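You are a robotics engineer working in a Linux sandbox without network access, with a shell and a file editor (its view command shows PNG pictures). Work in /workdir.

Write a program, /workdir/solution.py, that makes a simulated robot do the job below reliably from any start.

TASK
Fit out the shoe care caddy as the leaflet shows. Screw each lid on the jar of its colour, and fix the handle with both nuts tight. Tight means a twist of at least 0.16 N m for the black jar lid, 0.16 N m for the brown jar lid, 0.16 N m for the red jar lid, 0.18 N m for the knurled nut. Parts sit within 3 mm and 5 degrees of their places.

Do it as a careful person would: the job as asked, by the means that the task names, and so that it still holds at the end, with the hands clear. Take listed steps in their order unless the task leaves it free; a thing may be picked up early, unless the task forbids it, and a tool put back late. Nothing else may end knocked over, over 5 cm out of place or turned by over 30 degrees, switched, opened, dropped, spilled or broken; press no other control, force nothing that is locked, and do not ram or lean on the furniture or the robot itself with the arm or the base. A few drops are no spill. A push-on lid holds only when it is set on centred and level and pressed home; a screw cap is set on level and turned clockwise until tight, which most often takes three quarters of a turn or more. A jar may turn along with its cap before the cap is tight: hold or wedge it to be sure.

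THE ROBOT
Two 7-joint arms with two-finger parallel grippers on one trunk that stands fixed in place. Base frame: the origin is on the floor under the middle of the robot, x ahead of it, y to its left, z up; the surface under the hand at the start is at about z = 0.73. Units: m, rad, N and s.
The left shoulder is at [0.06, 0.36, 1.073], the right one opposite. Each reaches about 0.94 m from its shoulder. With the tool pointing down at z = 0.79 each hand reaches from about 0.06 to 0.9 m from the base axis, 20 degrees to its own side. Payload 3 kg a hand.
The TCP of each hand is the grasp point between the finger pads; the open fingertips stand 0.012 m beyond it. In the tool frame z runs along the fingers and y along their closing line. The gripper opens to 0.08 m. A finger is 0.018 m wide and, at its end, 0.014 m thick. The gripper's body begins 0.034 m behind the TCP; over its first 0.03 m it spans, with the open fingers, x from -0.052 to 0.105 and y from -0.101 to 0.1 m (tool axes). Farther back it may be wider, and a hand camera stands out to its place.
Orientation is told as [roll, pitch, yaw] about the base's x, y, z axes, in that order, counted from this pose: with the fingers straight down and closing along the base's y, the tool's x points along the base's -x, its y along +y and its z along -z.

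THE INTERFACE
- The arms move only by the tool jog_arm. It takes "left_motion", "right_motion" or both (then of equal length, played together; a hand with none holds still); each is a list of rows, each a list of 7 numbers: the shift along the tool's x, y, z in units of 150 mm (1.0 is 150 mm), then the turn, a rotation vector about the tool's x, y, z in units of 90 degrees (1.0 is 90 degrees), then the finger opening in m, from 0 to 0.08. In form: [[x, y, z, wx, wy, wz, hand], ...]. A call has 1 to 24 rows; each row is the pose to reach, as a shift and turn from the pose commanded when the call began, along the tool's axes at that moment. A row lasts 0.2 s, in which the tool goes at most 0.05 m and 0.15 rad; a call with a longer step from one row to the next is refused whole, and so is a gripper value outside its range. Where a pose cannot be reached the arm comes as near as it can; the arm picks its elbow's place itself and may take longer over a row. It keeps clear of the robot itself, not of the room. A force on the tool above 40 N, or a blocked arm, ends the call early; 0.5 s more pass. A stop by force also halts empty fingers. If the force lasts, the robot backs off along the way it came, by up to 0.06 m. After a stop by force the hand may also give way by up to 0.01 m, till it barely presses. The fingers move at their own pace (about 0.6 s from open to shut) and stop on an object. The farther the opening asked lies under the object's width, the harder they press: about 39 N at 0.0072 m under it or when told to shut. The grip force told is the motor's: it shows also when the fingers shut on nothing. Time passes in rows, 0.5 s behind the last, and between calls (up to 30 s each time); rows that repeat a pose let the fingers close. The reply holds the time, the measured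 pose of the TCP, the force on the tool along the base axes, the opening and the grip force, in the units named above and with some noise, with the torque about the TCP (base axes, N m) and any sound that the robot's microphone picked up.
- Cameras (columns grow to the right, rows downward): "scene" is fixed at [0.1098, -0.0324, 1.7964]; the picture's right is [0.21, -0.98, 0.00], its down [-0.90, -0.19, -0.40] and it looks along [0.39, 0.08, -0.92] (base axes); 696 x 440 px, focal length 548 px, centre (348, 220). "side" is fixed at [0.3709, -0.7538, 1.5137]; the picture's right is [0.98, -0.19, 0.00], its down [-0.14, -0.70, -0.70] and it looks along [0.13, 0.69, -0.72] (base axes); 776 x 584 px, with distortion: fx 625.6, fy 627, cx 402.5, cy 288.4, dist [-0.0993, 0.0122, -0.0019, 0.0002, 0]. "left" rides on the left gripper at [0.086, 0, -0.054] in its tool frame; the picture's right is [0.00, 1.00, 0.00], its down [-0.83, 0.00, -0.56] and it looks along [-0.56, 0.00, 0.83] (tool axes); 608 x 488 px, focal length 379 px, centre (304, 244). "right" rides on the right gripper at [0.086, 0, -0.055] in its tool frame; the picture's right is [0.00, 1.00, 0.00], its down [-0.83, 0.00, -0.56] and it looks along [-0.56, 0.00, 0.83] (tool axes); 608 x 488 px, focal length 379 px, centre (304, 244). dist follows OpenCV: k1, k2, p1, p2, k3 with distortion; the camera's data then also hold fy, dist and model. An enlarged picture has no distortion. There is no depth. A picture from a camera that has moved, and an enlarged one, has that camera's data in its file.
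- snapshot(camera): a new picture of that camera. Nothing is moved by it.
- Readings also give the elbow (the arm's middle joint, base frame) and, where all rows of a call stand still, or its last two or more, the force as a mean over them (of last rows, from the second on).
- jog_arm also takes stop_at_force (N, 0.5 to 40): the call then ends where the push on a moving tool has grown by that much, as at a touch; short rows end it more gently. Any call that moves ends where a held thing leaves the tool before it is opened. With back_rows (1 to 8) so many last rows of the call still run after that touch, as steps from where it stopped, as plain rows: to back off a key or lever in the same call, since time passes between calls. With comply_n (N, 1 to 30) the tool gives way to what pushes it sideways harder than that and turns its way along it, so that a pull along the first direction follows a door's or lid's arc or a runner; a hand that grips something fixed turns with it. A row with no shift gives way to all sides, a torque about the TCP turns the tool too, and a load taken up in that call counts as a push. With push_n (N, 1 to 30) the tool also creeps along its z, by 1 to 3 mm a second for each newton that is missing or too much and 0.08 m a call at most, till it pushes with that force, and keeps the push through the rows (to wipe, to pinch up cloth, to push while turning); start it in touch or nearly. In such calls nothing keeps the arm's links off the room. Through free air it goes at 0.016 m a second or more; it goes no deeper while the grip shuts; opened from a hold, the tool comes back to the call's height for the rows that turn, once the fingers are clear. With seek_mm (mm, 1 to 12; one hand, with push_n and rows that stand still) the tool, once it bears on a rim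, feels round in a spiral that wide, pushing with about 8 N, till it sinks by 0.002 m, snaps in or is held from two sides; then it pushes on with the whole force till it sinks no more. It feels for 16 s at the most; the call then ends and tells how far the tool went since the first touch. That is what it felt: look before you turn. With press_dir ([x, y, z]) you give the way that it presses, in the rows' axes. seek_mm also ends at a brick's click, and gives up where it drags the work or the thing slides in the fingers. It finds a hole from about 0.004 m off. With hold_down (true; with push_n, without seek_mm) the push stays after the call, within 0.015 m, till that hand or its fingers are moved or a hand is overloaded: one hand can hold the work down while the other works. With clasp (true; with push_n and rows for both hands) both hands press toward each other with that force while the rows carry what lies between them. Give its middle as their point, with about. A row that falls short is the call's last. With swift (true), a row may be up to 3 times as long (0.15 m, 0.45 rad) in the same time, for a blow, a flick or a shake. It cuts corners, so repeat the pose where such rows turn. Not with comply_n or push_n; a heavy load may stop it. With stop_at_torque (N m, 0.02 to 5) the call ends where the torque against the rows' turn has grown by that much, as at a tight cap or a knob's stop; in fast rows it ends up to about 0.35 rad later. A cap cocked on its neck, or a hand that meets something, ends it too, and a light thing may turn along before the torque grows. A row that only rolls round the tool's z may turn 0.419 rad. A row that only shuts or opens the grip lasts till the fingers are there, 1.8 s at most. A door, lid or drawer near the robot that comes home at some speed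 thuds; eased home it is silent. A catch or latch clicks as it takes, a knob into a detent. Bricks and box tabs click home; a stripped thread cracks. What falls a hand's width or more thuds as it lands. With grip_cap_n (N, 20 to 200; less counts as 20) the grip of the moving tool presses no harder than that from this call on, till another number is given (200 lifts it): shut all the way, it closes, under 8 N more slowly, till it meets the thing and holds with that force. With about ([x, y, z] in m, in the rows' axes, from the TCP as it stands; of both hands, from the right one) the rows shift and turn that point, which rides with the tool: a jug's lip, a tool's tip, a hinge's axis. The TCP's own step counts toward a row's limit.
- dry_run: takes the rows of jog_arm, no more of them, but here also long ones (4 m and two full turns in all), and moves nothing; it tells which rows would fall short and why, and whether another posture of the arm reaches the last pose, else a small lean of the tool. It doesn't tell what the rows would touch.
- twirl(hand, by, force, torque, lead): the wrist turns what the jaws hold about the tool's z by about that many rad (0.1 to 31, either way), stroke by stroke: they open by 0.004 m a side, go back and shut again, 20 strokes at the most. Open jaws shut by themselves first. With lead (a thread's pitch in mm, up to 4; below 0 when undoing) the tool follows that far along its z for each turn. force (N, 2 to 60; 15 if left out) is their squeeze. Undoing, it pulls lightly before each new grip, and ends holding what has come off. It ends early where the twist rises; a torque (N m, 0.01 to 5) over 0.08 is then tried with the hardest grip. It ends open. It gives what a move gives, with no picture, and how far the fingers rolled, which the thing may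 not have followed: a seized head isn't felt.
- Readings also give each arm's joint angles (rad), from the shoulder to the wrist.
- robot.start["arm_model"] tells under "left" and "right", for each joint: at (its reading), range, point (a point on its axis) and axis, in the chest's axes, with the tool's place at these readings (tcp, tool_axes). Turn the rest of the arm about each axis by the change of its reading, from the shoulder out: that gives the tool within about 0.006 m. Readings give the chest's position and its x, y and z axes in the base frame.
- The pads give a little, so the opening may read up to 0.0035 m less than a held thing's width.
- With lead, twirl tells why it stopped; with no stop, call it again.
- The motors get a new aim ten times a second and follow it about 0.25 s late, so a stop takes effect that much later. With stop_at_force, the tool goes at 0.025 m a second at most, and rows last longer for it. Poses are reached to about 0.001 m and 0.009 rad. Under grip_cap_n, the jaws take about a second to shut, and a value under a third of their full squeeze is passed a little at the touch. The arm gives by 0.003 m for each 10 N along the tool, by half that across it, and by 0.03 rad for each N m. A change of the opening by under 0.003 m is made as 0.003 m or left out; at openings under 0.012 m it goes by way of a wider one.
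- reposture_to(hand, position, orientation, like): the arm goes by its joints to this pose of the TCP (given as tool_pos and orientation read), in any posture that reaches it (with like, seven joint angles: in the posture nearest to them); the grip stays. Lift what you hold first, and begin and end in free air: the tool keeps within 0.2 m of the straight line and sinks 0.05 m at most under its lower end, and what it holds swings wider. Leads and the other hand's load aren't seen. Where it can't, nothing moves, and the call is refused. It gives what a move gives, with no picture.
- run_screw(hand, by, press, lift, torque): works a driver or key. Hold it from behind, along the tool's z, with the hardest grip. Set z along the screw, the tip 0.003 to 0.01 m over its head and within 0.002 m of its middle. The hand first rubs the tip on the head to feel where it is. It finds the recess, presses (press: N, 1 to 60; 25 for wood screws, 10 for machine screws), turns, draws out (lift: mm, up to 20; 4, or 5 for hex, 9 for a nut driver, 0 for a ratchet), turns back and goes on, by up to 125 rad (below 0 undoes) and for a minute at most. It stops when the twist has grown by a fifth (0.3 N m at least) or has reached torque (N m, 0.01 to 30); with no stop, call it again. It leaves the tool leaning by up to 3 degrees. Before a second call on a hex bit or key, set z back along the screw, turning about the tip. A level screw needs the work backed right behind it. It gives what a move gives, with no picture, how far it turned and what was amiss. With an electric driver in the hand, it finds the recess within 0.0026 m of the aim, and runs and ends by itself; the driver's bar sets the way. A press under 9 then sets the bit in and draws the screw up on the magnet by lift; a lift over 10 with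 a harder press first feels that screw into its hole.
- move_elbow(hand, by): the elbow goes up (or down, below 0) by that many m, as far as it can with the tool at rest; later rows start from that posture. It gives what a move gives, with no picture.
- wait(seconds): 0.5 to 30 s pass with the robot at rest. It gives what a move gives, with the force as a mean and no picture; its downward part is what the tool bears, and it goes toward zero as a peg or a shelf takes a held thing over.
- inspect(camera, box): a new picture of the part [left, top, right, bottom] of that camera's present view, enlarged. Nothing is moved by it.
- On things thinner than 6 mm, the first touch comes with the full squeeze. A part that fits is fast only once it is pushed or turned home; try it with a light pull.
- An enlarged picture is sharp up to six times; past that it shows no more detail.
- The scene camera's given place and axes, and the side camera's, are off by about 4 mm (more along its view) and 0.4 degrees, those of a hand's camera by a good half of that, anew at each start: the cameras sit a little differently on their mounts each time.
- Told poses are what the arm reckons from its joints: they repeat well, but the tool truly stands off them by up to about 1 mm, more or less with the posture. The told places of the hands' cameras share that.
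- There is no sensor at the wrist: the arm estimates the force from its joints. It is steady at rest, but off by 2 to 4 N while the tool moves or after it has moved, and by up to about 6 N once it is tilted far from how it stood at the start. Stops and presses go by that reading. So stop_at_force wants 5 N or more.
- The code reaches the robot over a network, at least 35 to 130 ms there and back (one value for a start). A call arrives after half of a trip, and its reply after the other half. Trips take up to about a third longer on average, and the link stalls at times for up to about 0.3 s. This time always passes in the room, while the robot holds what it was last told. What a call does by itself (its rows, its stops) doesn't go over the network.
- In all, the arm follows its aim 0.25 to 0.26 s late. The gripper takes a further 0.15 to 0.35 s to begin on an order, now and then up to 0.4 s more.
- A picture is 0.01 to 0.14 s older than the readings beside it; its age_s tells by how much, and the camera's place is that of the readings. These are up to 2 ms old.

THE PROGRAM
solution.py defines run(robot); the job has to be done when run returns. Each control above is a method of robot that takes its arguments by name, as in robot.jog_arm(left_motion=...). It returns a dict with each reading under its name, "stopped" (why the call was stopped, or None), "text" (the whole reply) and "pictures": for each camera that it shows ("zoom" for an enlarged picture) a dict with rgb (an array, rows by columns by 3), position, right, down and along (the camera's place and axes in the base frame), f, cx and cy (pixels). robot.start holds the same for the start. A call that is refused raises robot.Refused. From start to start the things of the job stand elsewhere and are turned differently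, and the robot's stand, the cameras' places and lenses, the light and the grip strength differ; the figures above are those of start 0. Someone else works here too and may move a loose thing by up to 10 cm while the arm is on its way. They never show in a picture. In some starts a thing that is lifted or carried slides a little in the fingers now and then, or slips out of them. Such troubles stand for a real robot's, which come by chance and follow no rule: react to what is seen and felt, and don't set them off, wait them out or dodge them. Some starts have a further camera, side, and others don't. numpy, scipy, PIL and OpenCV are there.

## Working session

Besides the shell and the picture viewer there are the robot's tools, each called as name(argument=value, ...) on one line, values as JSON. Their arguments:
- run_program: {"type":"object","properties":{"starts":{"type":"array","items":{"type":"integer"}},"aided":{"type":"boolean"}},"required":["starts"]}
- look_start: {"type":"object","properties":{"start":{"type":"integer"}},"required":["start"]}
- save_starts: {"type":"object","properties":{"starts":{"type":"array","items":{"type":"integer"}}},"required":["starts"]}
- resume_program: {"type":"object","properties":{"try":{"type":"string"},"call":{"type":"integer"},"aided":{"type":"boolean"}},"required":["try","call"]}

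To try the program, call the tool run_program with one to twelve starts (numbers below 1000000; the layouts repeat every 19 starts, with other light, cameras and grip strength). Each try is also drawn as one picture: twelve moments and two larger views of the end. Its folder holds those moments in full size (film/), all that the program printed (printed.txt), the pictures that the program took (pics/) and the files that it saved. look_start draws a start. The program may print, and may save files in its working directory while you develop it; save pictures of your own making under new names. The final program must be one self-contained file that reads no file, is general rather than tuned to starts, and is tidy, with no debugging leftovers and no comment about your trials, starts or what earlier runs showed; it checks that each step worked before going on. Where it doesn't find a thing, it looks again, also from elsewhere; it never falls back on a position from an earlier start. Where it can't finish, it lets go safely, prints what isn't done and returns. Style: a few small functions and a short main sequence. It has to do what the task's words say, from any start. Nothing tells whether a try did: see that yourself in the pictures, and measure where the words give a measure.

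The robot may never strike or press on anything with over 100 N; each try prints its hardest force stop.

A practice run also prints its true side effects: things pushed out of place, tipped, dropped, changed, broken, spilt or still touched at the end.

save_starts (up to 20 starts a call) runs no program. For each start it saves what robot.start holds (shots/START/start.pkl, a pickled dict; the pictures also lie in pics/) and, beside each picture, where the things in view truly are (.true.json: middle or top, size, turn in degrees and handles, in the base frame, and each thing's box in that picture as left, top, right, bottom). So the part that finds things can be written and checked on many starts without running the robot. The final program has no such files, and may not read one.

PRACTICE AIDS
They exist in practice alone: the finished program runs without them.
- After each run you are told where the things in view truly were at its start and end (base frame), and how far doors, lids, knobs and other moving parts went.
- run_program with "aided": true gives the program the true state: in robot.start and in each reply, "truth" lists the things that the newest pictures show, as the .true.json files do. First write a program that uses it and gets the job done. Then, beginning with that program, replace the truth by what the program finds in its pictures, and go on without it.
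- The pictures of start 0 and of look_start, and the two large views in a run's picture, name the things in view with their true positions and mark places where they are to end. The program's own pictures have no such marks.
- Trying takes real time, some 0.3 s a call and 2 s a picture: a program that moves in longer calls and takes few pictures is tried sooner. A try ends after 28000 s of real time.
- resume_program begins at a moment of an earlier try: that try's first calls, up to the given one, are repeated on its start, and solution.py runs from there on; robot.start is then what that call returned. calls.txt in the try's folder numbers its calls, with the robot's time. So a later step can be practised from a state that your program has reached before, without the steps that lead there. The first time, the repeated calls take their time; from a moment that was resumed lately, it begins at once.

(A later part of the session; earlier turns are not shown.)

```bash
cd /workdir; cat src/a_arm.py src/b_shapes.py src/c_parts.py
```

```text
import collections
import contextlib
import copy
import functools
import itertools

import cv2
import numpy as np
from scipy.ndimage import maximum_filter
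from scipy.optimize import least_squares
from scipy.spatial.transform import Rotation

UP = np.array([0.0, 0.0, 1.0])
DOWN = np.diag([-1.0, 1.0, -1.0])
TOP = 0.741


class Trouble(Exception):
    """A step did not work out."""


def first(items):
    return items[0]


def turn(vector):
    return cv2.Rodrigues(np.asarray(vector, float))[0]


def turn_of(matrix):
    return Rotation.from_matrix(matrix).as_rotvec()


def unit(v):
    return v / np.maximum(np.linalg.norm(v, axis=-1, keepdims=True), 1e-12)


def pose(position, rotation=np.eye(3)):
    T = np.eye(4)
    T[:3, :3], T[:3, 3] = rotation, position
    return T


def place(T, points):
    return np.asarray(points, float) @ T[:3, :3].T + T[:3, 3]


def inv(T):
    return pose(-T[:3, :3].T @ T[:3, 3], T[:3, :3].T)


def moved(T, shift):
    return pose(T[:3, 3] + shift, T[:3, :3])


def about(point, vector):
    """The motion that turns things about a point."""
    return pose(point - turn(vector) @ point, turn(vector))


def tilt(T):
    return np.arccos(np.clip(T[2, 2], -1, 1))


def levelled(T, point):
    """The pose set upright, turned about one of its own points."""
    return about(place(T, point), unit(np.cross(T[:3, 2], UP)) * tilt(T)) @ T


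def heading(T):
    """The yaw of a tool pose."""
    return np.arctan2(-T[0, 1], T[1, 1])


def downward(yaw, pitch=0.0):
    """Tool axes with the fingers down; pitch turns the camera's view towards the vertical."""
    return turn(UP * yaw) @ turn([0, pitch, 0]) @ DOWN


class Arm:
    def __init__(self, robot, side):
        self.robot, self.side = robot, side
        model = robot.start["arm_model"][side]
        chest = pose(robot.start["chest position"], np.array(robot.start["chest axes"]).T)
        self.q0, self.range = np.array(model["at"]), np.array(model["range"])
        self.points = place(chest, model["point"])
        self.axes = unit(np.array(model["axis"]) @ chest[:3, :3].T)
        self.tool0 = chest @ pose(model["tcp"], np.array(model["tool_axes"]).T)
        self.sign = np.sign(self.axes[0, 2])
        self.jaws, self.offset = 0.08, np.eye(4)
        self.read(robot.start)

    def read(self, reply):
        self.reply = reply
        angles = Rotation.from_euler("xyz", reply[self.side + "_orientation"])
        self.told = pose(reply[self.side + "_tool_pos"], angles.as_matrix() @ DOWN)
        self.T = self.aim = self.told @ self.offset
        self.q = np.array(reply[self.side + "_joint angles"])
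        self.opening = reply[self.side + "_opening"]
        self.force = np.array(reply[self.side + "_force"])
        return reply

    def chain(self, q):
        T, points, axes = np.eye(4), [], []
        for point, axis, angle in zip(self.points, self.axes, q - self.q0):
            points.append(place(T, point))
            axes.append(T[:3, :3] @ axis)
            R = turn(axis * angle)
            T = T @ pose(point - R @ point, R)
        return T @ self.tool0, np.array(points), np.array(axes)

    def posture(self, goal):
        """Joint angles for a tool pose and how awkward they are (inf: out of reach).

        The elbow stays up; where the arm has to fold too far, it swings to the robot's right."""
        offset = goal[:3, 3] - self.points[0]
        if np.linalg.norm(offset - 0.21 * goal[:3, 2]) > 0.81:
            return self.q, np.inf
        bearing = np.arctan2(offset[1], offset[0])
        low, high = self.range[:, 0] + 0.12, self.range[:, 1] - 0.12
        low[3], high[3] = 0.6, self.range[3, 1] - 0.03
        roll = (self.sign * (bearing - heading(goal)) - low[6] + 0.28) % (2 * np.pi) + low[6] - 0.28
        near = np.clip((0.32 - np.hypot(*offset[:2])) / 0.1, 0, 1)
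        rest = np.array([self.sign * bearing, 0.0, 0.0, 2.2, 0.0, 1.0, roll])
        rest += near * np.array([0.6 * self.sign, -0.9, -0.8 * self.sign, 0.5, -0.6 * self.sign, 0, 0])
        weight = np.array([0.3, 0.02, 1.0, 0.02, 0.5, 0.02, 0.02])

        def misses(q):
            T = self.chain(q)[0]
            return np.r_[300 * (T[:3, 3] - goal[:3, 3]), 100 * turn_of(T[:3, :3] @ goal[:3, :3].T), weight * (q - rest)]

        def slopes(q):
            T, points, axes = self.chain(q)
            return np.vstack([300 * np.cross(axes, T[:3, 3] - points).T, 100 * axes.T, np.diag(weight)])

        fit = least_squares(misses, np.clip(rest, low + 0.01, high - 0.01), slopes, bounds=(low, high), max_nfev=60)
        if np.linalg.norm(fit.fun[:6]) > 0.3:
            return fit.x, np.inf
        room = np.minimum(fit.x - low, high - fit.x)
        return fit.x, np.linalg.norm(fit.fun[6:]) + np.sum(np.clip(0.25 - room, 0, None)) + near

    def jog(self, goals, jaws=None, step=0.04, angle=0.14, rest=0, exact=False, **options):
        """Straight moves through tool poses, with one opening or one for each; returns why the arm stopped, if it did.

        The moves count from where the tool is; if `exact`, from where it was told to be, which differs under load."""
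        goals = np.reshape(goals, (-1, 4, 4))
        path = [(self.aim if exact else self.T, self.jaws)]
        for goal, self.jaws in zip(goals, np.broadcast_to(self.jaws if jaws is None else jaws, len(goals)).tolist()):
            start = path[-1][0]
            shift, swing = goal[:3, 3] - start[:3, 3], turn_of(goal[:3, :3] @ start[:3, :3].T)
            count = int(np.ceil(max(np.linalg.norm(shift) / step, np.linalg.norm(swing) / angle, 1)))
            path += [(pose(start[:3, 3] + shift * s, turn(swing * s) @ start[:3, :3]), self.jaws) for s in np.arange(1, count + 1) / count]
        path += [path[-1]] * rest
        aim = self.aim @ inv(path[0][0]) @ path[-1][0]
        for begin in range(0, len(path) - 1, 24):
            rows = [(inv(path[begin][0]) @ T, opening) for T, opening in path[begin + 1:begin + 25]]
            rows = [[*(T[:3, 3] / 0.15).tolist(), *(turn_of(T[:3, :3]) / (np.pi / 2)).tolist(), opening] for T, opening in rows]
            if self.read(self.robot.jog_arm(**{self.side + "_motion": rows}, **options))["stopped"]:
                return self.reply["stopped"]
        self.aim = pose(aim[:3, 3], turn(turn_of(aim[:3, :3])))
        return None

    def swing(self, goal):
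        """Go to a pose in free air by the joints, ending in the planned posture."""
        q, cost = self.posture(goal)
        if not np.isfinite(cost):
            raise Trouble(f"the {self.side} hand cannot reach {goal[:3, 3].round(3)}")
        angles = Rotation.from_matrix(goal[:3, :3] @ DOWN).as_euler("xyz")
        self.read(self.robot.reposture_to(hand=self.side, position=goal[:3, 3].tolist(), orientation=angles.tolist(), like=q.tolist()))

    def arc(self, goal):
        """Tool poses from here to a goal, the way round that the joints allow."""
        end = self.posture(goal)[0]
        return [self.T, *(self.chain(self.q + share * (end - self.q))[0] for share in np.arange(1, 24) / 24), goal]


# ---------------------------------------------------------------- shapes (mm in, metres out)

def outline(length, width, radius=0.0):
    """A rectangle with rounded corners, anticlockwise; with the full radius, a circle."""
    count = 1 if radius == 0 else 12 if radius > 23 else 8 if radius > 7 else 4
    angles = (np.arange(4 * count) + 0.5) * np.pi / (2 * count)
    ways = np.c_[np.cos(angles), np.sin(angles)]
    return np.sign(ways) * [length / 2 - radius, width / 2 - radius] + ways * radius / np.cos(np.pi / (4 * count))


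def disc(diameter):
    return outline(diameter, diameter, diameter / 2)


def at_height(points, z, at=(0, 0)):
    return np.c_[points + at, np.full(len(points), z)] / 1000


class Solid:
    """A convex body through outlines that lie one over the other."""

    def __init__(self, *levels):
        after = np.roll(np.arange(len(levels[0])), -1)
        bands = [unit(np.cross(low[after] - low, high - low)) for low, high in zip(levels, levels[1:])]
        faces = [np.tile(-UP, (len(after), 1)), *bands, np.tile(UP, (len(after), 1))]
        self.corners = np.vstack(levels)
        self.normals = np.unique(np.vstack(faces).round(5), axis=0)
        self.offsets = (self.corners @ self.normals.T).max(0)
        self.middle = self.corners.mean(0)
        self.radius = np.linalg.norm(self.corners - self.middle, axis=1).max()
        self.edges = [edge for level, under, over in zip(levels, faces, faces[1:]) for edge in zip(level, level[after], under, over)]
        self.edges += [edge for low, high, band in zip(levels, levels[1:], bands)
                       for edge in zip(low[after], high[after], band, band[after])]

    def distance(self, points):
        return (points @ self.normals.T - self.offsets).max(-1)

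    def hides(self, points, eye):
        depth = points @ self.normals.T - self.offsets + 0.0002
        slope = (eye - points) @ self.normals.T
        cross = -depth / np.where(np.abs(slope) < 1e-9, 1e-9, slope)
        enter, leave = np.where(slope < -1e-9, cross, 0).max(1), np.where(slope >= -1e-9, cross, 1).min(1)
        return np.maximum(enter, 0) < np.minimum(leave, 1)


def prism(low, z0, z1, at=(0, 0), high=None):
    return Solid(at_height(low, z0, at), at_height(low if high is None else high, z1, at))


def turned(*profile):
    """A round body from pairs of diameter and height."""
    return Solid(*(at_height(disc(profile[1][0]) * diameter / profile[1][0], z) for diameter, z in profile))


def box(x0, x1, y0, y1, z0, z1):
    return prism(outline(abs(x1 - x0), abs(y1 - y0)), z0, z1, ((x0 + x1) / 2, (y0 + y1) / 2))


def ring(points, z, at=(0, 0), facing=1):
    """A line drawn on a face that looks up (1), down (-1) or outwards (0)."""
    corners = at_height(points, z, at)
    ends = np.roll(corners, -1, 0)
    normals = unit(np.cross(ends - corners, UP)) if facing == 0 else np.tile(UP * facing, (len(corners), 1))
    return list(zip(corners, ends, normals, normals))


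class Shape:
    """Solids and the points along their edges. `plain` solids hide and obstruct, but show no clean edge."""

    def __init__(self, solids, rings=(), plain=(), spacing=0.003):
        self.solids = [*solids, *plain]
        rows = []
        for owner, edges in [(solid, solid.edges) for solid in self.solids] + [(None, line) for line in rings]:
            for a, b, one, other in edges:
                count = max(1, round(np.linalg.norm(b - a) / spacing))
                points = a + (np.arange(count)[:, None] + 0.5) / count * (b - a)
                clean = np.full(count, owner not in plain and np.linalg.norm(b - a) > 0.0005)
                for solid in solids:
                    clean &= (solid.distance(points) > 0.00005) | (solid is owner) | (owner is None)
                rows.append(np.c_[points, np.tile(np.r_[unit(b - a), one, other], (count, 1)), clean])
        rows = np.vstack(rows)
        corners = np.vstack([solid.corners for solid in self.solids])
        self.cloud = np.vstack([corners, rows[np.unique((rows[:, :3] / 0.004).round(), axis=0, return_index=True)[1], :3]])
        self.points, self.tangents, self.one, self.other = np.split(rows[rows[:, 12] > 0, :12], 4, axis=1)
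        self.sharp = np.sum(self.one * self.other, 1) < 0.85
        self.sharp |= np.all(self.one == self.other, 1)
        self.low, self.high = corners.min(0), corners.max(0)
        self.middle = (self.low + self.high) / 2
        self.radius = np.linalg.norm(corners - self.middle, axis=1).max()
        self.core = np.array([solid.middle for solid in self.solids])
        self.top = self.cloud[self.cloud[:, 2] > self.high[2] - 0.001]
        self.crown = at_height(disc(14), 1000 * self.high[2])[::2]

    def gap(self, points, limit):
        """How far the nearest of the points stays outside, up to `limit`."""
        points = points[np.all((points > self.low - limit) & (points < self.high + limit), 1)]
        return min([limit] + [solid.distance(points).min() for solid in self.solids if len(points)])

    def hides(self, points, eye):
        hidden = np.zeros(len(points), bool)
        rays = unit(points - eye)
        for solid in self.solids:
            near = ~hidden & (np.linalg.norm(np.cross(rays, solid.middle - eye), axis=1) < solid.radius)
            hidden[near] = solid.hides(points[near], eye)
        return hidden

    def contour(self, eye):
        """Indices of the edge points that show from a place given in the shape's own frame."""
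        one, other = (np.sum(normals * (eye - self.points), 1) > 0 for normals in (self.one, self.other))
        index = np.flatnonzero((one != other) | (one & self.sharp))
        return index[~self.hides(self.points[index], eye)]


def caddy_shape():
    """Origin under its middle, x to the back, y to the left."""
    solids, plain = [box(7.3, 62.6, 30.5, 35.5, 8, 39.5)], [box(-71.2, 71.2, -151.2, 151.2, 0, 8)]
    for side in (-1, 1):
        end = (0, side * 143.4)
        solids += [box(side * 62.6, side * 71.2, -135.6, 135.6, 0, 40), prism(outline(142.4, 15.6), 0, 40, end),
                   prism(outline(67.2, 15.6), 40, 75.2, end, outline(37.4, 15.6)),
                   prism(outline(37.4, 15.6), 75.2, 118.2, end, outline(30, 15.6)), prism(disc(5.6), 118.2, 142.2, end)]
        solids += [box(x - 1.5, x + 1.5, side * 131.6, side * 135.6, 8, 38) for x in (-0.4, 8.4)]
    solids += [box(-62.6, -58.6, y + rib - 1.5, y + rib + 1.5, 8, 38) for y in (-69, 0, 69) for rib in (-4.4, 4.4)]
    return Shape(solids, plain=plain, spacing=0.004)


@functools.cache
def fingers(opening):
    """Both fingers in the tool frame; the opening in whole mm."""
    solids = []
    for side in (-1, 1):
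        slabs = [at_height(outline(width, thick), z, (0, side * (opening + thick) / 2))
                 for z, width, thick in ((-34, 21, 26), (-9, 18, 17), (TIP * 1000, 18, 14))]
        solids += [Solid(*slabs[:2]), Solid(*slabs[1:])]
    return Shape(solids)


TIP = 0.012
PALM = Shape([Solid(*(at_height(outline(*size), z) for z, size in ((-105, (64, 204, 20)), (-64, (48, 206, 20)), (-34, (38, 204, 18))))),
              box(-52, -25, -20, 20, -85, -47), box(74, 110, -13, 13, -85, -47), box(25, 80, -6, 6, -95, -68),
              prism(disc(100), -310, -105)], spacing=0.005)
CADDY = caddy_shape()
LONG = Shape([prism(outline(5, 269.5), 0, 44)]
             + [box(-6.4, -2.5, y + rib - 1.4, y + rib + 1.4, 0, 30) for y in (-69, 0, 69) for rib in (-4.4, 4.4)])
SHORT = Shape([prism(outline(62.6, 5), 0, 44)], spacing=0.002)
JAR = Shape([turned((51, 0), (54.7, 2.2), (54.7, 35.7)), prism(disc(49), 35.7, 50)],
            [ring(disc(43.6), 50), ring(disc(54.8), 6, facing=0), ring(disc(54.8), 32, facing=0)])
LID = Shape([turned((56.3, 0), (54, 13.9))], [ring(disc(51.5), 0, facing=-1)])
SPONGE = Shape([prism(outline(56, 56, 8.5), 0, 48)], [ring(outline(56, 56, 8.5), 22.5, facing=0)])
SQUEEZED = Shape([prism(outline(56, 36.5, 8.5), 0, 48)], [ring(outline(56, 36.5, 8.5), 22.5, facing=0)])
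BRUSH = Shape([Solid(*(at_height(outline(48 - cut, 156 - cut, 18 - cut / 2), z) for z, cut in ((24, 0), (41, 0), (45, 8))))],
              plain=[prism(outline(40, 144, 14), 0, 24)])
BLOCK = Shape([prism(outline(48.2, 94), 0, 44)], [ring(disc(12.8), 44, (0, y)) for y in (-33, 0, 33)])
DAUBER = Shape([prism(disc(11.6), 0, 69), prism(disc(22.7), 74.5, 81)], plain=[prism(disc(21), 81, 96)], spacing=0.002)
HANDLE = Shape([prism(outline(25.8, 310.6), 0, 14)], [ring(disc(7.6), 7 + 7 * up, (0, y), up) for y in (-143.4, 143.4) for up in (-1, 1)])
NUT = Shape([turned((25.2, 5.7), (25.2, 14.4), (22, 16)), prism(disc(14.6), 0, 5.7)], [ring(disc(6.2), 16), ring(disc(6.2), 0, facing=-1)],
            spacing=0.002)
BOARD = Shape([box(-214, 106, -390, 390, -11, 0)], spacing=0.004)
RACKS = Shape([box(-194, -166, -355, -205, 0, 25), box(-112, -78, -302, -192, 0, 13), box(-138, -112, -110, -88, 0, 13), box(-138, -112, 88, 110, 0, 13)])
ROOM = Shape([prism(outline(240, 540), -11, 260, (280, 215), outline(90, 540) + [75, 0]), box(170, 600, -900, 900, 530, 900),
              box(-600, 600, 580, 900, -11, 900)], spacing=0.1)
TABLE = Shape([box(-260, 600, -900, 640, -60, -11)], spacing=0.1)
TINTS = {"black": (-0.15, 0.28), "brown": (0.25, -0.02), "red": (0.85, 0.35), "sponge": (-0.7, 0.87), "nut": (0.08, -0.8)}
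Hold = collections.namedtuple("Hold", "cost T width gape")


def from_above(height, width, yaws=(0,), leans=(0,), shifts=((0, 0),)):
    """Holds with the fingertips reaching down to this height on a part."""
    return [Hold(2 * abs(lean) + np.hypot(x, y) / 50, pose([x / 1000, y / 1000, height / 1000 + TIP * np.cos(lean) + 0.009 * abs(np.sin(lean))],
                                                           downward(yaw, lean)), width / 1000, (width + 14) / 1000)
            for yaw in yaws for lean in leans for x, y in shifts]


def all_round(axis, width, *centres):
    """Holds from every side that close along the part's x, y or z axis (0, 1, 2) on one of these points.

    The fingertips reach well past the point, just past it, or with a corner only."""
    frames = [turn(np.cross([0, 1, 0], np.eye(3)[axis]) * np.pi / 2) @ downward(yaw, lean)
              for yaw in (0, np.pi) for lean in np.arange(24) * np.pi / 12]
    return [Hold(1 + 0.004 * np.hypot(*centre[:2]) + 0.05 * (10 - bite + abs(side)),
                 pose(np.array(centre) / 1000, R) @ pose([side / 1000, 0, bite / 1000 - TIP]), width / 1000, (width + 8) / 1000)
            for centre in centres for R in frames for side, bite in ((0, 10), (0, 5), (0, 1.5), (8, 1), (-8, 1))]


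class Part:
    """A thing to be fitted. It looks the same after a turn by 1 / `sides`, and belongs at `spot` in the caddy's frame.

    One of its `holds` takes it to `drop` mm over that spot, or till it touches; the `spare` ones serve when it lies badly.
    It counts as in place within `slack` mm, and as seen where more than the share `proof` of its edges show."""

    def __init__(self, name, shape, sides, spot, drop, slack, holds, spare, on=None):
        self.name, self.shape, self.sides, self.holds, self.spare, self.on = name, shape, sides, holds, spare, on
        self.tint = TINTS.get(name.split()[0])
        self.turns = [pose([0, 0, 0], turn(UP * 2 * np.pi * k / sides)) for k in range(sides)]
        if shape in (SHORT, HANDLE):
            self.turns += [about(shape.middle, [np.pi, 0, 0]) @ S for S in self.turns]
        self.spot, self.drop, self.slack = pose(np.array(spot) / 1000), drop / 1000, slack / 1000
        self.T, self.sure, self.inside = None, False, False
        self.proof = 0.5 if shape is DAUBER else 0.62


def kit():
    """The parts in the order of the leaflet."""
    across, leans, along = (np.pi / 2,), (0, -0.2, 0.2, -0.4, 0.4), [(0, 0), (0, -12), (0, 12)]

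    def bar(width, height, z, *ys):
        return all_round(0, width, *((0, y, z) for y in ys)) + all_round(2, height, *((0, y, height / 2) for y in ys))

    jars = [Part(f"{colour} jar", JAR, 24, (-30.5, y, 8), 4, 5, from_above(41, 49, leans=leans), all_round(1, 55, (0, 0, 12), (0, 0, 27)))
            for colour, y in (("black", 103.5), ("brown", 34.5), ("red", -34.5))]
    block = Part("dauber block", BLOCK, 2, (34.5, 85.5, 8), 9, 1.5, from_above(36, 48, across, leans, along), bar(48, 44, 22, 0, 25))
    return [Part("long divider", LONG, 1, (4, 0, 8), -1.5, 2.5, from_above(32, 5, (np.pi / 2, -np.pi / 2)),
                 bar(5, 44, 8, -100, -35, 35, 100) + bar(5, 44, 38, 0) + all_round(0, 5, *((0, y, 36) for y in (-100, -35, 35, 100)))),
            *(Part("short divider", SHORT, 2, (-30.5, y, 8), -1.5, 2.5,
                   from_above(30, 5, (0,), (0, -0.15, 0.15), [(x, 0) for x in (0, -8, -14, 8, 14)]),
                   all_round(0, 63, (0, 0, 10), (0, 0, 22)) + all_round(2, 44, (0, 0, 22), (20, 0, 22))
                   + all_round(1, 5, (0, 0, 8), (22, 0, 8), (22, 0, 22))) for y in (69, 0, -69)),
            *jars,
            *(Part(jar.name.replace("jar", "lid"), LID, 36, 1000 * jar.spot[:3, 3] + 38.7 * UP, 3.5, 1.8, from_above(7.5, 55),
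                   all_round(1, 55, (0, 0, 7)) + all_round(2, 14, (22, 0, 7)), jar) for jar in jars),
            Part("sponge", SPONGE, 4, (-30.5, -103.5, 8), 7, 1.8, from_above(38, 56, leans=leans), all_round(1, 56, (0, 0, 16), (0, 0, 32))),
            Part("brush", BRUSH, 2, (34.5, -52.5, 8), 11, 1.8, from_above(34, 48, across, leans, along), bar(48, 45, 33, 0, 40)),
            block,
            *(Part(f"{colour} dauber", DAUBER, 24, (34.5, y, 20), -1.5, 3.5, from_above(72, 22, leans=leans),
                   all_round(1, 22, (0, 0, 78)) + all_round(1, 12, (0, 0, 25), (0, 0, 55)), block)
              for colour, y in (("black", 118.5), ("brown", 85.5), ("red", 52.5))),
            Part("handle", HANDLE, 2, (0, 0, 118.2), -1.5, 3, from_above(2, 26, across, leans), bar(26, 14, 7, 0, 60)),
            *(Part("nut", NUT, 24, (0, y, 132.2), 6.5, 3, from_above(5, 25), all_round(1, 25, (0, 0, 10)) + all_round(2, 16, (0, 0, 8)))
              for y in (143.4, -143.4))]
```

```bash
cd /workdir; cat src/d_vision.py src/e_hand.py
```

```text
# ---------------------------------------------------------------- seeing

MOUNT = pose([0.086, 0, -0.0547], Rotation.from_matrix([[0, -0.8266, -0.5628], [1, 0, 0], [0, -0.5628, 0.8266]]).as_matrix())


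class View:
    """A picture with the pose of its camera; `screens` are shapes with poses that may hide things in it.

    `former` is an earlier view from the same pose, if there is one."""

    def __init__(self, picture, correction=np.eye(4), screens=(), wood=(0, 0)):
        axes = Rotation.from_matrix(np.c_[picture["right"], picture["down"], picture["along"]]).as_matrix()
        self.told = pose(picture["position"], axes)
        self.T = self.told @ correction
        self.f, self.centre = picture["f"], np.array([picture["cx"], picture["cy"]]) - 0.5
        self.size = np.array(picture["rgb"].shape[1::-1])
        self.levels = [cv2.GaussianBlur(picture["rgb"].astype(np.float32), (0, 0), 0.7)]
        self.screens, self.wood, self.former = list(screens), wood, None

    def on_tool(self, screens):
        """The same view, with further screens, in the frame of the hand that carries the camera."""
        view, back = copy.copy(self), MOUNT @ inv(self.told)
        view.T, view.screens = back @ self.T, [(shape, back @ T) for shape, T in self.screens + screens]
        return view

    def pixels(self, points):
        local = place(inv(self.T), points)
        return self.centre + self.f * local[..., :2] / np.maximum(local[..., 2:], 1e-4)

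    def sample(self, pixels, level=0):
        while len(self.levels) <= level:
            self.levels.append(cv2.pyrDown(self.levels[-1]))
        grid = np.clip(pixels / 2 ** level, -9, 9999).reshape(len(pixels), -1, 2).astype(np.float32)
        values = cv2.remap(self.levels[level], grid, None, cv2.INTER_CUBIC, borderMode=cv2.BORDER_REPLICATE)
        return values.reshape(*pixels.shape[:-1], 3)

    def tints(self, points):
        """Log ratios of red and of blue to green, less those of the wooden board."""
        logs = np.log(np.maximum(self.sample(self.pixels(points)), 0) + 4)
        return logs[..., ::2] - logs[..., 1:2] - np.float32(self.wood)

    def shows(self, points, others=()):
        pixels = self.pixels(points)
        seen = np.all((pixels > 4) & (pixels < self.size - 5), 1)
        for shape, T in [*self.screens, *others]:
            seen[seen] = ~shape.hides(place(inv(T), points[seen]), place(inv(T), self.T[:3, 3]))
        return seen

    def edges(self, points, tangents, reach):
        """Look across predicted edges, about `reach` metres far, for the picture's own.

        Gives for each the plane through the camera and the edge found (its normal in the camera's axes)
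        and how plain that edge is (0 to 1)."""
        pixels = self.pixels(points)
        along = unit(self.pixels(points + 1e-4 * tangents) - pixels)
        across = along[:, ::-1] * [-1, 1]
        span = max(reach * self.f / np.median(place(inv(self.T), points)[:, 2]), 1.2)
        level = int(np.clip(np.log2(span / 3), 0, 4))
        step = 2 ** level * (0.5 if span < 4 else 1)
        offsets = np.arange(-np.ceil(1.6 * span / step) - 2, np.ceil(1.6 * span / step) + 3) * step
        beside = np.array([-2, -1, 0, 1, 2]) * 2 ** level * 1.2
        values = self.sample(pixels[:, None, None] + offsets[:, None, None] * across[:, None, None]
                             + beside[:, None] * along[:, None, None], level)
        profile = values.mean(2)
        slope = np.linalg.norm(profile[:, 2:] - profile[:, :-2], axis=2) * 2 ** level / (2 * step)
        askew = np.linalg.norm(values[:, 2:-2, 3:].mean(2) - values[:, 2:-2, :2].mean(2), axis=2) / 3.6
        before, peak, after, offsets = slope[:, :-2], slope[:, 1:-1], slope[:, 2:], offsets[2:-2]
        plain = peak ** 2 / (peak ** 2 + 4 * askew ** 2 + 3.0 ** 2) * (peak >= before) * (peak >= after)
        plain *= np.sqrt(peak / (peak.max(1, keepdims=True) + 1e-6))
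        pick = np.arange(len(points)), np.argmax(plain * np.exp(-0.5 * (offsets / span) ** 2), 1)
        bend = np.minimum(before[pick] - 2 * peak[pick] + after[pick], -1e-6)
        away = offsets[pick[1]] + step * np.clip(0.5 * (before[pick] - after[pick]) / bend, -1, 1)
        found = (pixels + away[:, None] * across - self.centre) / self.f
        return np.c_[across, -np.sum(across * found, 1)], plain[pick]


def observe(shape, T, view, reach, others=()):
    """Edge points of a shape (in its own frame) and what the view shows for them; None if hardly any is in view."""
    index = shape.contour(place(inv(T), view.T[:3, 3]))
    index = index[view.shows(place(T, shape.points[index]), others)]
    if len(index) < 6:
        return None
    return shape.points[index], *view.edges(place(T, shape.points[index]), shape.tangents[index] @ T[:3, :3].T, reach)


def fit(shape, guess, views, reach, spread, others=(), mount=None, hinge=None):
    """The pose near `guess` at which the shape's edges lie on those in the views, and the share of them that do.

    `spread` tells how far off the guess may be in place and in turn about the shape's point `hinge` (two numbers, or six).
    With `mount`, the like for the camera on its hand, the views are corrected as well."""
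    T, share, slip, hinge = guess, 0.0, np.zeros(6), shape.middle if hinge is None else hinge
    stiffness = 1 / np.r_[np.repeat(spread, 6 // len(spread)), np.repeat(mount or (1e-9, 1e-9), 3)] ** 2
    for reach in np.geomspace(reach, 0.0004, 3 + int(1.5 * np.log2(reach / 0.0004))):
        seen = [(view, *found) for view in views for found in [observe(shape, T, view, reach, others)] if found]
        if not seen:
            return T, 0.0
        points, lines, plain = (np.concatenate([found[column] for found in seen]) for column in (1, 2, 3))
        for _ in range(4):
            local = np.vstack([place(inv(view.T) @ T, spots) for view, spots, *_ in seen])
            planes = np.vstack([normals @ view.T[:3, :3].T for view, _, normals, _ in seen])
            noise = np.hypot(0.5 * local[:, 2] / np.hstack([np.full(len(spots), view.f) for view, spots, *_ in seen]), 0.00012)
            miss = np.sum(lines * local, 1)
            slopes = np.c_[planes, np.cross((points - hinge) @ T[:3, :3].T, planes), -lines, np.cross(lines, local)]
            weight = plain / (1 + (miss / np.maximum(0.6 * reach, 1.5 * noise)) ** 2) ** 2 / np.maximum(noise, reach / 2) ** 2 / 4
            gone = np.r_[place(T, hinge) - place(guess, hinge), turn_of(T[:3, :3] @ guess[:3, :3].T), slip]
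            step = -np.linalg.solve(slopes.T @ (slopes * weight[:, None]) + np.diag(stiffness), slopes.T @ (weight * miss) + stiffness * gone)
            T, slip = moved(about(place(T, hinge), step[3:6]) @ T, step[:3]), slip + step[6:]
            for view in views if mount else ():
                view.T = view.T @ pose(step[6:9], turn(step[9:]))
        share = np.mean(np.minimum(1.5 * plain, 1) * np.exp(-0.5 * (miss / (2 * noise)) ** 2))
    return T, share


def refit(shape, guess, views, firm, free, others=(), hinge=None):
    """Fit with the `firm` spread, unless the `free` one makes the edges agree plainly better."""
    near, far = (fit(shape, guess, views, min(2 * spread[0], 0.006), spread, others, hinge=hinge) for spread in (firm, free))
    return far if far[1] > near[1] + 0.07 else near


# ---------------------------------------------------------------- hands

ALOFT = 0.97
GIVE = 0.00033  # how far the arm yields along the tool, in m per N
PARKED = {"left": pose([0.42, 0.34, 1.25], DOWN), "right": pose([0.33, -0.66, 1.12], DOWN)}


def body(T, opening):
    """A hand as an obstacle."""
    return [(fingers(round(opening * 1000)), T), (PALM, T)]


def clearance(T, opening, obstacles, limit=0.012):
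    """How near the hand at this pose comes to the obstacles (shapes with poses)."""
    least = limit
    for mine, _ in body(T, opening):
        for shape, S in obstacles:
            M = inv(T) @ S
            if np.linalg.norm(place(M, shape.middle) - mine.middle) < shape.radius + mine.radius + limit:
                least = shape.gap(place(inv(M), mine.cloud), mine.gap(place(M, shape.cloud), least))
    return least


def vantage(target, distance, yaw, pitch):
    """The tool pose at which the target shows in the picture, clear of the fingers."""
    R = downward(yaw, pitch)
    return pose(target - R @ place(MOUNT, distance * unit(np.array([0, -0.12, 1]))), R)


def back(T, distance):
    return T @ pose([0, 0, -distance])


def at_least(T, height):
    return moved(T, UP * max(height - T[2, 3], 0))


class Hand(Arm):
    """An arm whose tool pose is kept in step with that of its camera; `held` is the pose of its load in the tool frame."""

    def __init__(self, robot, side):
        super().__init__(robot, side)
        self.correction, self.wood, self.surveyed, self.shunned = np.eye(4), (0, 0), [], []
        self.held, self.width = None, 0.0

    def travel(self, goal, jaws=None):
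        """Take the empty hand up, across and down to a pose."""
        if self.T[2, 3] < ALOFT - 0.03 or jaws is not None:
            self.jog(at_least(self.T, ALOFT), jaws)
        try:
            self.swing(at_least(goal, ALOFT))
        except self.robot.Refused:
            self.swing(pose([0.52, self.points[0, 1] / 3, 1.05], DOWN))
            self.swing(at_least(goal, ALOFT))
        if self.reply["stopped"] or self.jog(goal, rest=1):
            raise Trouble(f"the {self.side} arm was stopped on its way: {self.reply['stopped']}")

    def look(self):
        view = View(self.robot.snapshot(camera=self.side)["pictures"][self.side], self.correction, wood=self.wood)
        self.T = view.told @ inv(MOUNT)
        self.offset = inv(self.told) @ self.T
        view.screens = body(self.T, self.opening)[:1]
        return view

    def look_round(self, target, distance, board):
        """Pictures of a place from the sides that the arm can get to."""
        views, way = [], 1 if self.side == "right" else -1
        for yaw, pitch in ((-1.1, 0), (0, 0.5), (0, 0), (1.2, 0), (2.4, 0.1)):
            options = (vantage(target, distance, way * yaw + extra, share * pitch) for share in (1, 0.5) for extra in (0, -0.3, 0.3))
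            goal = next((T for T in options if clearance(T, 0.08, [(ROOM, board)]) > 0 and np.isfinite(self.posture(at_least(T, ALOFT))[1])), None)
            if goal is not None:
                self.travel(at_least(goal, ALOFT - 0.02))
                views.append(self.look())
                views[-1].screens.append((RACKS, board))
        return views

    def look_again(self):
        """The survey's views, taken anew."""
        views = []
        for former in self.surveyed:
            self.travel(former.told @ inv(MOUNT), None if views else 0.08)
            views.append(self.look())
            views[-1].former, views[-1].screens[1:] = former, former.screens[1:]
        return views

    def release(self, opening):
        """Open the fingers; first only just, so that what they held cannot spring aside."""
        ajar = self.opening + 0.002
        self.jog([self.T] * 3, [ajar, ajar, min(max(opening, ajar + 0.003), 0.08)], rest=1)

    def bearing(self, tare, push):
        """The pose to tell the hand so that it presses straight down with this force; `tare` is its reading in free air."""
        return moved(self.aim, GIVE * (self.force - tare - UP * push))

    def settle(self, goal, within=0.0002):
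        """Creep up to a pose till the readings agree with it."""
        for _ in range(3):
            self.jog(goal, rest=1)
            if np.linalg.norm(goal[:3, 3] - self.T[:3, 3]) < within and np.linalg.norm(turn_of(goal[:3, :3] @ self.T[:3, :3].T)) < 10 * within:
                break
```

```bash
cd /workdir; cat src/f_find.py
```

```text
# ---------------------------------------------------------------- finding things

def likeness(tints, tint):
    return np.exp(-np.sum((tints - np.float32(tint)) ** 2, -1) / (2 * 0.25 ** 2))


def grain(image):
    """For each pixel a vector as long as its squared contrast, at twice the angle of its gradient from the first axis."""
    image = np.log(np.maximum(image, 0) + 15)
    first_axis, second_axis = cv2.Sobel(image, -1, 0, 1), cv2.Sobel(image, -1, 1, 0)
    return np.sum(first_axis ** 2 - second_axis ** 2, 2), 2 * np.sum(first_axis * second_axis, 2)


class Sweep:
    """What the views agree on in space: level grids, one over the other, of edges in eight directions and of tints."""
    CELL, LAYER = 0.003, 0.0055

    def __init__(self, views, low, high):
        self.views, self.low, self.layers = views, np.array(low), []
        self.size = np.ceil((np.array(high) - low)[:2] / self.CELL).astype(int)
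        self.grid = np.dstack([*np.mgrid[:2 * self.size[0], :2 * self.size[1]] - 0.5, np.zeros(2 * self.size)]) * self.CELL / 2 + low

    def layer(self, points):
        total, count = np.zeros((8 + len(TINTS), *self.size), np.float32), 0.3
        for view in self.views:
            coarse = points[4::8, 4::8]
            seen = view.shows(coarse.reshape(-1, 3)).reshape(coarse.shape[:2]).astype(np.float32)
            if seen.any():
                seen, tints = cv2.resize(cv2.erode(seen, None), self.size[::-1]), view.tints(points[::2, ::2])
                total += seen * np.array([*self.directions(view, points), *(likeness(tints, tint) for tint in TINTS.values())])
                count = count + seen
        return total / np.maximum(count, 2.3)

    def volume(self, count):
        """The lowest layers, so many of them."""
        self.layers += [self.layer(self.grid + UP * k * self.LAYER) for k in range(len(self.layers), count)]
        return np.stack(self.layers[:count], 1)

    @staticmethod
    def directions(view, points):
        a, b = grain(view.sample(view.pixels(points)))
        power = np.hypot(a, b) + 1e-6
        strength = power / (power + 0.12) * np.sqrt(power / cv2.dilate(power, np.ones((3, 3))))
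        maps = [strength * np.maximum(-(a * np.cos(angle) + b * np.sin(angle)) / power, 0) ** 2 for angle in np.arange(8, dtype=np.float32) * np.pi / 4]
        maps = np.array([cv2.dilate(one, np.ones((4, 4)))[1::2, 1::2] for one in maps])
        return maps - maps.mean(0)

    def votes(self, shape, yaws, tint):
        """For an upright shape turned by each yaw, the cells that speak for it: their grid, layer, x and y, from under its middle."""
        index = shape.contour(shape.middle + UP)
        index = index[np.abs(shape.tangents[index, 2]) < 0.6]
        index = index[np.linspace(0, len(index) - 1, 60).astype(int)]
        points, tangents = np.vstack([shape.points[index], np.repeat(shape.crown, 2 * bool(tint), 0)]), shape.tangents[index]
        for yaw in yaws:
            T = resting(shape, turn(UP * yaw))
            grids = np.round((np.arctan2(tangents[:, 1], tangents[:, 0]) + yaw) * 8 / np.pi) % 8
            grids = np.r_[grids, [8 + list(TINTS.values()).index(tint) for _ in points[len(index):]]]
            yield T, np.c_[grids, np.round(place(T, points) / [self.CELL, self.CELL, self.LAYER])[:, [2, 0, 1]]].astype(int)

    def search(self, shape, yaws, floors, tint=None):
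        """Poses, best first, for an upright shape turned by one of the yaws and standing on one of the lowest layers."""
        rim, (width, length) = int(shape.radius / self.CELL) + 2, self.size
        volume = np.pad(self.volume(floors + 1 + int(shape.high[2] / self.LAYER)), ((0, 0), (0, 1), (rim, rim), (rim, rim)))
        best, which, poses = np.full((floors, *self.size), -99.0, np.float32), np.zeros((floors, *self.size), int), []
        for T, votes in self.votes(shape, yaws, tint):
            score = np.zeros_like(best)
            for grid, z, x, y in votes + [0, 0, rim, rim]:
                score += volume[grid, z:z + floors, x:x + width, y:y + length]
            which[score > best], best = len(poses), np.maximum(best, score)
            poses.append(T)
        peaks = np.argwhere(best == maximum_filter(best, 5))
        return [moved(poses[which[z, x, y]], self.low + [x * self.CELL, y * self.CELL, z * self.LAYER])
                for z, x, y in peaks[np.argsort(-best[tuple(peaks.T)])[:150]]]


def resting(shape, R):
    """The pose at which a shape so turned rests on the origin."""
    return pose([*-(R @ shape.middle)[:2], -(shape.cloud @ R[2]).min()], R)


def raised(direction):
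    """The least turn that makes a direction point up."""
    return turn(unit(np.cross(direction, UP) + [1e-9, 0, 0]) * np.arccos(np.clip(direction[2], -1, 1)))


def spacing(shape, T, others):
    """How far a shape at this pose stays from the nearest of the others, up to 0.01 m; below 0, how deep it enters."""
    def gap(one, other, M):
        return -0.01 if other.gap(place(M, one.core), 0.001) < 0 else other.gap(place(M, one.cloud), 0.01)

    return min([0.01] + [min(gap(shape, other, inv(S) @ T), gap(other, shape, inv(T) @ S)) for other, S in others
                         if np.linalg.norm(place(S, other.middle) - place(T, shape.middle)) < other.radius + shape.radius + 0.01])


def nearest(views, point, others):
    """The views that show a place best."""
    views = [view for view in views if view.shows(point[None] + UP * 0.01, others[:1])[0]]
    return sorted(views, key=lambda view: np.linalg.norm(view.T[:3, 3] - point))[:10]


def judge(part, guess, views, others):
    """How well edges and colour bear out the part near a guess (0 to 1; tilted counts less), and its pose."""
    views = nearest(views, place(guess, part.shape.middle), others)
    T, share = fit(part.shape, guess, views, 0.005, (0.01, 0.25), others) if len(views) > 1 else (guess, 0.0)
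    crown = place(T, part.shape.crown)
    facing = [view for view in views if part.shape in (LID, DAUBER) or unit(view.T[:3, 3] - crown[0]) @ T[:3, 2] > 0.4]
    tints = [view.tints(crown[seen]) for view in facing for seen in [view.shows(crown, others)] if seen.any()]
    if part.tint and tints and part.tint != max(TINTS.values(), key=lambda tint: likeness(np.median(np.vstack(tints), 0), tint)):
        share *= 0.55
    return 0.0 if spacing(part.shape, T, others) < -0.003 else share - min(3 * (1 - T[2, 2]), 0.03), T


def climb(part, best, views, others):
    """Better a judged pose that is nearly right by trying it turned this way and that."""
    before = 0.3
    while before + 0.02 < best[0] < 0.65:
        before, T = best
        swings = 0.35 * np.array([[0, 0, 0], [1, 0, 0], [-1, 0, 0], [0, 1, 0], [0, -1, 0]])
        best = max([best] + [judge(part, about(place(T, part.shape.middle), swing) @ T, views, others) for swing in swings], key=first)
    if part.shape is LONG and best[0] > 0.4:
        T = levelled(best[1], part.shape.middle) if tilt(best[1]) < 0.2 else best[1]
        flips = [T @ about(0.022 * UP, np.pi * axis) for axis in np.vstack([np.zeros(3), np.eye(3)])]
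        best = max([judge(part, T @ pose([x, 0, 0]), views, others) for T in flips for x in (-0.004, 0, 0.004)
                    if T[2, 2] > -0.9], key=first)
    return best


def locate(part, sweep, others):
    """The best score and pose for a part that stands about upright."""
    yaws = np.linspace(0, 2 * np.pi / part.sides, int(np.ceil(2 * np.pi * part.shape.radius / 0.008 / part.sides)), endpoint=False)
    guesses = (T for T in sweep.search(part.shape, yaws, 3, part.tint) if spacing(part.shape, T, others) > -0.006)
    judged = [(0.0, None)]
    for guess in itertools.islice(guesses, 40 if part.shape is SHORT else 12):
        judged.append(judge(part, guess, sweep.views, others))
        if judged[-1][0] > 0.68:
            return climb(part, judged[-1], sweep.views, others)
    return max((climb(part, best, sweep.views, others) for best in sorted(judged, key=first)[-3:]), key=first)


# ---------------------------------------------------------------- finding what has fallen

def strokes(image):
    """How strong an edge runs through each pixel, for eight directions."""
    a, b = grain(image)
    power, direction = np.sqrt(np.hypot(a, b)), np.round(np.arctan2(-b, a) * 4 / np.pi) % 8
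    return np.array([power * (direction == k) for k in range(8)])


def widened(maps, size):
    """Let each direction's map reach to its neighbours, in the picture and in direction."""
    maps = np.maximum(maps, np.maximum(np.roll(maps, 1, 0), np.roll(maps, -1, 0)))
    return np.array([cv2.dilate(one, np.ones((size, size))) for one in maps])


def expected(view, things):
    """The strokes that the view's former self, the known things and the fingers account for."""
    old = np.zeros((8, *view.size[::-1]), np.float32)
    if view.former:
        corners = place(view.T, 0.12 * np.array([[-1, -1, 3], [1, -1, 3], [1, 1, 3], [-1, 1, 3]]))
        warp = cv2.getPerspectiveTransform(*(np.float32(one.pixels(corners)) for one in (view.former, view)))
        old = strokes(cv2.warpPerspective(view.former.levels[0], warp, view.size.tolist(), borderMode=cv2.BORDER_REPLICATE))
    for k, (shape, T) in enumerate(things):
        index = shape.contour(place(inv(T), view.T[:3, 3]))
        index = index[view.shows(place(T, shape.points[index]), things[:k] + things[k + 1:])]
        for a, b in zip(*(view.pixels(place(T, shape.points[index] + way * shape.tangents[index])) for way in (-0.002, 0.002))):
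            cv2.line(old[round(np.arctan2(*(b - a)[::-1]) * 8 / np.pi) % 8], *np.round([a, b]).astype(int).tolist(), 9)
    shape, T = view.screens[0]
    for solid, layer in itertools.product(shape.solids, old):
        cv2.fillConvexPoly(layer, cv2.convexHull(view.pixels(place(T, solid.corners)).round().astype(np.int32)), 9)
    return old


def news(view, things):
    """For eight directions, how many pixels it is to the nearest sharp edge that was not to be expected."""
    now = strokes(view.levels[0])
    power = now.max(0)
    fresh = now > 0.12 + 1.5 * widened(expected(view, things), 5)
    fresh &= (power > 0.8 * cv2.dilate(power, np.ones((3, 3)))) & (power > 1.5 * cv2.GaussianBlur(power, (0, 0), 3))
    _, labels, stats, _ = cv2.connectedComponentsWithStats(np.uint8(fresh.any(0)))
    maps = np.array([cv2.distanceTransform(1 - one, cv2.DIST_L2, 3) for one in widened(np.uint8(fresh & (stats[labels, 4] > 8)), 1)])
    maps = np.minimum(maps, 99) + np.maximum(4 - np.roll(maps, 4, 0), 0)
    return np.pad(maps[:, 1:-1, 1:-1], ((0, 0), (1, 1), (1, 1)), constant_values=99)


def agreement(shape, R, middles, views, maps, blur):
    """For many turns and places at once, how much of the shape's outline lies within `blur` metres of new edges."""
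    index = np.linspace(0, len(shape.points) - 1, min(int(0.4 / blur), len(shape.points))).astype(int)
    total, count = 0, 0
    for view, distances in zip(views, maps):
        M, pixels = np.float32(view.T[:3, :3].T @ R), view.pixels(middles)
        points, tangents, one, other = (M @ np.float32(rows[index].T) for rows in (shape.points - shape.middle, shape.tangents, shape.one, shape.other))
        points += np.float32(place(inv(view.T), middles))[:, :, None]
        one, other = np.sum(one * points, 1) < 0, np.sum(other * points, 1) < 0
        depth = np.maximum(points[:, 2], 0.1)
        rays = points[:, :2] / depth[:, None]
        along = tangents[:, :2] - rays * tangents[:, 2:]
        x, y = (np.clip(view.centre[k] + 0.5 + view.f * rays[:, k], 0, view.size[k] - 1).astype(int) for k in (0, 1))
        away = distances[np.round(np.arctan2(along[:, 1], along[:, 0]) * (8 / np.pi)).astype(int) % 8, y, x] * depth / view.f
        weight = ((one != other) + 0.5 * (one & other & shape.sharp[index])) * np.hypot(along[:, 0], along[:, 1])
        total += np.sum(weight * np.maximum(1 - away / blur, 0), 1) / (np.sum(weight, 1) + 0.03 * len(index))
        count += np.all((pixels > 0) & (pixels < view.size), 1)
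    return total / np.maximum(count, 0.7 * len(views))


def sightings(views, maps, centre, reach, random):
    """Points in space, within reach of a point of the board, that lie on new edges in most views."""
    points, nearest_edges = [], [distances.min(0) for distances in maps]
    for view, distances in zip(views, nearest_edges):
        pixels = np.repeat(np.argwhere(distances < 1)[:, ::-1], 4, 0)
        rays = np.c_[(pixels - view.centre) / view.f, np.ones(len(pixels))] @ view.T[:3, :3].T
        points.append(view.T[:3, 3] + rays * (centre[2] + random.uniform(-0.011, 0.11, (len(rays), 1)) - view.T[2, 3]) / rays[:, 2:])
    points = np.vstack(points)
    points = points[np.linalg.norm((points - centre)[:, :2], axis=1) < reach]
    near = sum(np.exp(-distances[tuple(np.clip(view.pixels(points), 0, view.size - 1).round().astype(int).T[::-1])] / 2)
               for view, distances in zip(views, nearest_edges))
    return points[np.argsort(-near)[:2000]]


def hunt(shape, views, maps, centre, reach):
    """Scores and poses of every kind that put a shape on the new edges, best first: random ones, bettered by trial."""
    random, half = np.random.default_rng(), shape.high - shape.middle
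    points = sightings(views, maps, centre, reach, random)
    if len(points) < 50:
        return []
    R = Rotation.random(20000, random).as_matrix()
    middles = random.choice(points, len(R)) - np.einsum("nij,nj->ni", R, random.choice(shape.points - shape.middle, len(R)))

    def rate(R, middles, blur):
        lowest = middles[:, 2] - (R[:, 2] @ (shape.middle - shape.cloud[::9]).T).max(1) - centre[2]
        return agreement(shape, R, middles, views, maps, blur) * (lowest > -0.013 - blur) * (lowest < 0.1)

    for count, blur, rounds in ((2000, 0.012, 15), (700, 0.006, 40), (200, 0.003, 70)):
        scores = rate(R, middles, blur)
        R, middles, scores = (rows[np.argsort(-scores)[:count]] for rows in (R, middles, scores))
        for _ in range(rounds):
            steps = blur * random.uniform(0.1, 0.7, (count, 1)) * random.normal(size=(2, count, 3))
            tried = R @ Rotation.from_rotvec(steps[0] / np.sqrt(half @ half - half ** 2)).as_matrix(), middles + 0.7 * steps[1]
            trial = rate(*tried, blur)
            better = trial > scores
            R[better], middles[better], scores[better] = tried[0][better], tried[1][better], trial[better]
    return [(scores[k], pose(middles[k] - R[k] @ shape.middle, R[k])) for k in np.argsort(-scores)]


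def distinct(part, guesses):
    """Of scored poses, those that differ from all before them."""
    kept = []
    for score, T in guesses:
        marks = np.array([place(T @ S, [part.shape.low, part.shape.middle, part.shape.high]) for S in part.turns])
        if all(np.abs(marks - other).max((1, 2)).min() > 0.008 for other in kept):
            kept.append(marks[0])
            yield score, T


def turn_over(part, best, views, others):
    """Try a judged pose on the part's other sides too, as they may look much alike."""
    swings = [[np.pi, 0, 0], [0, np.pi, 0], [0, np.pi / 2, 0], [0, -np.pi / 2, 0]]
    return max([best] + [judge(part, best[1] @ about(part.shape.middle, swing), views, others) for swing in swings], key=first)
```

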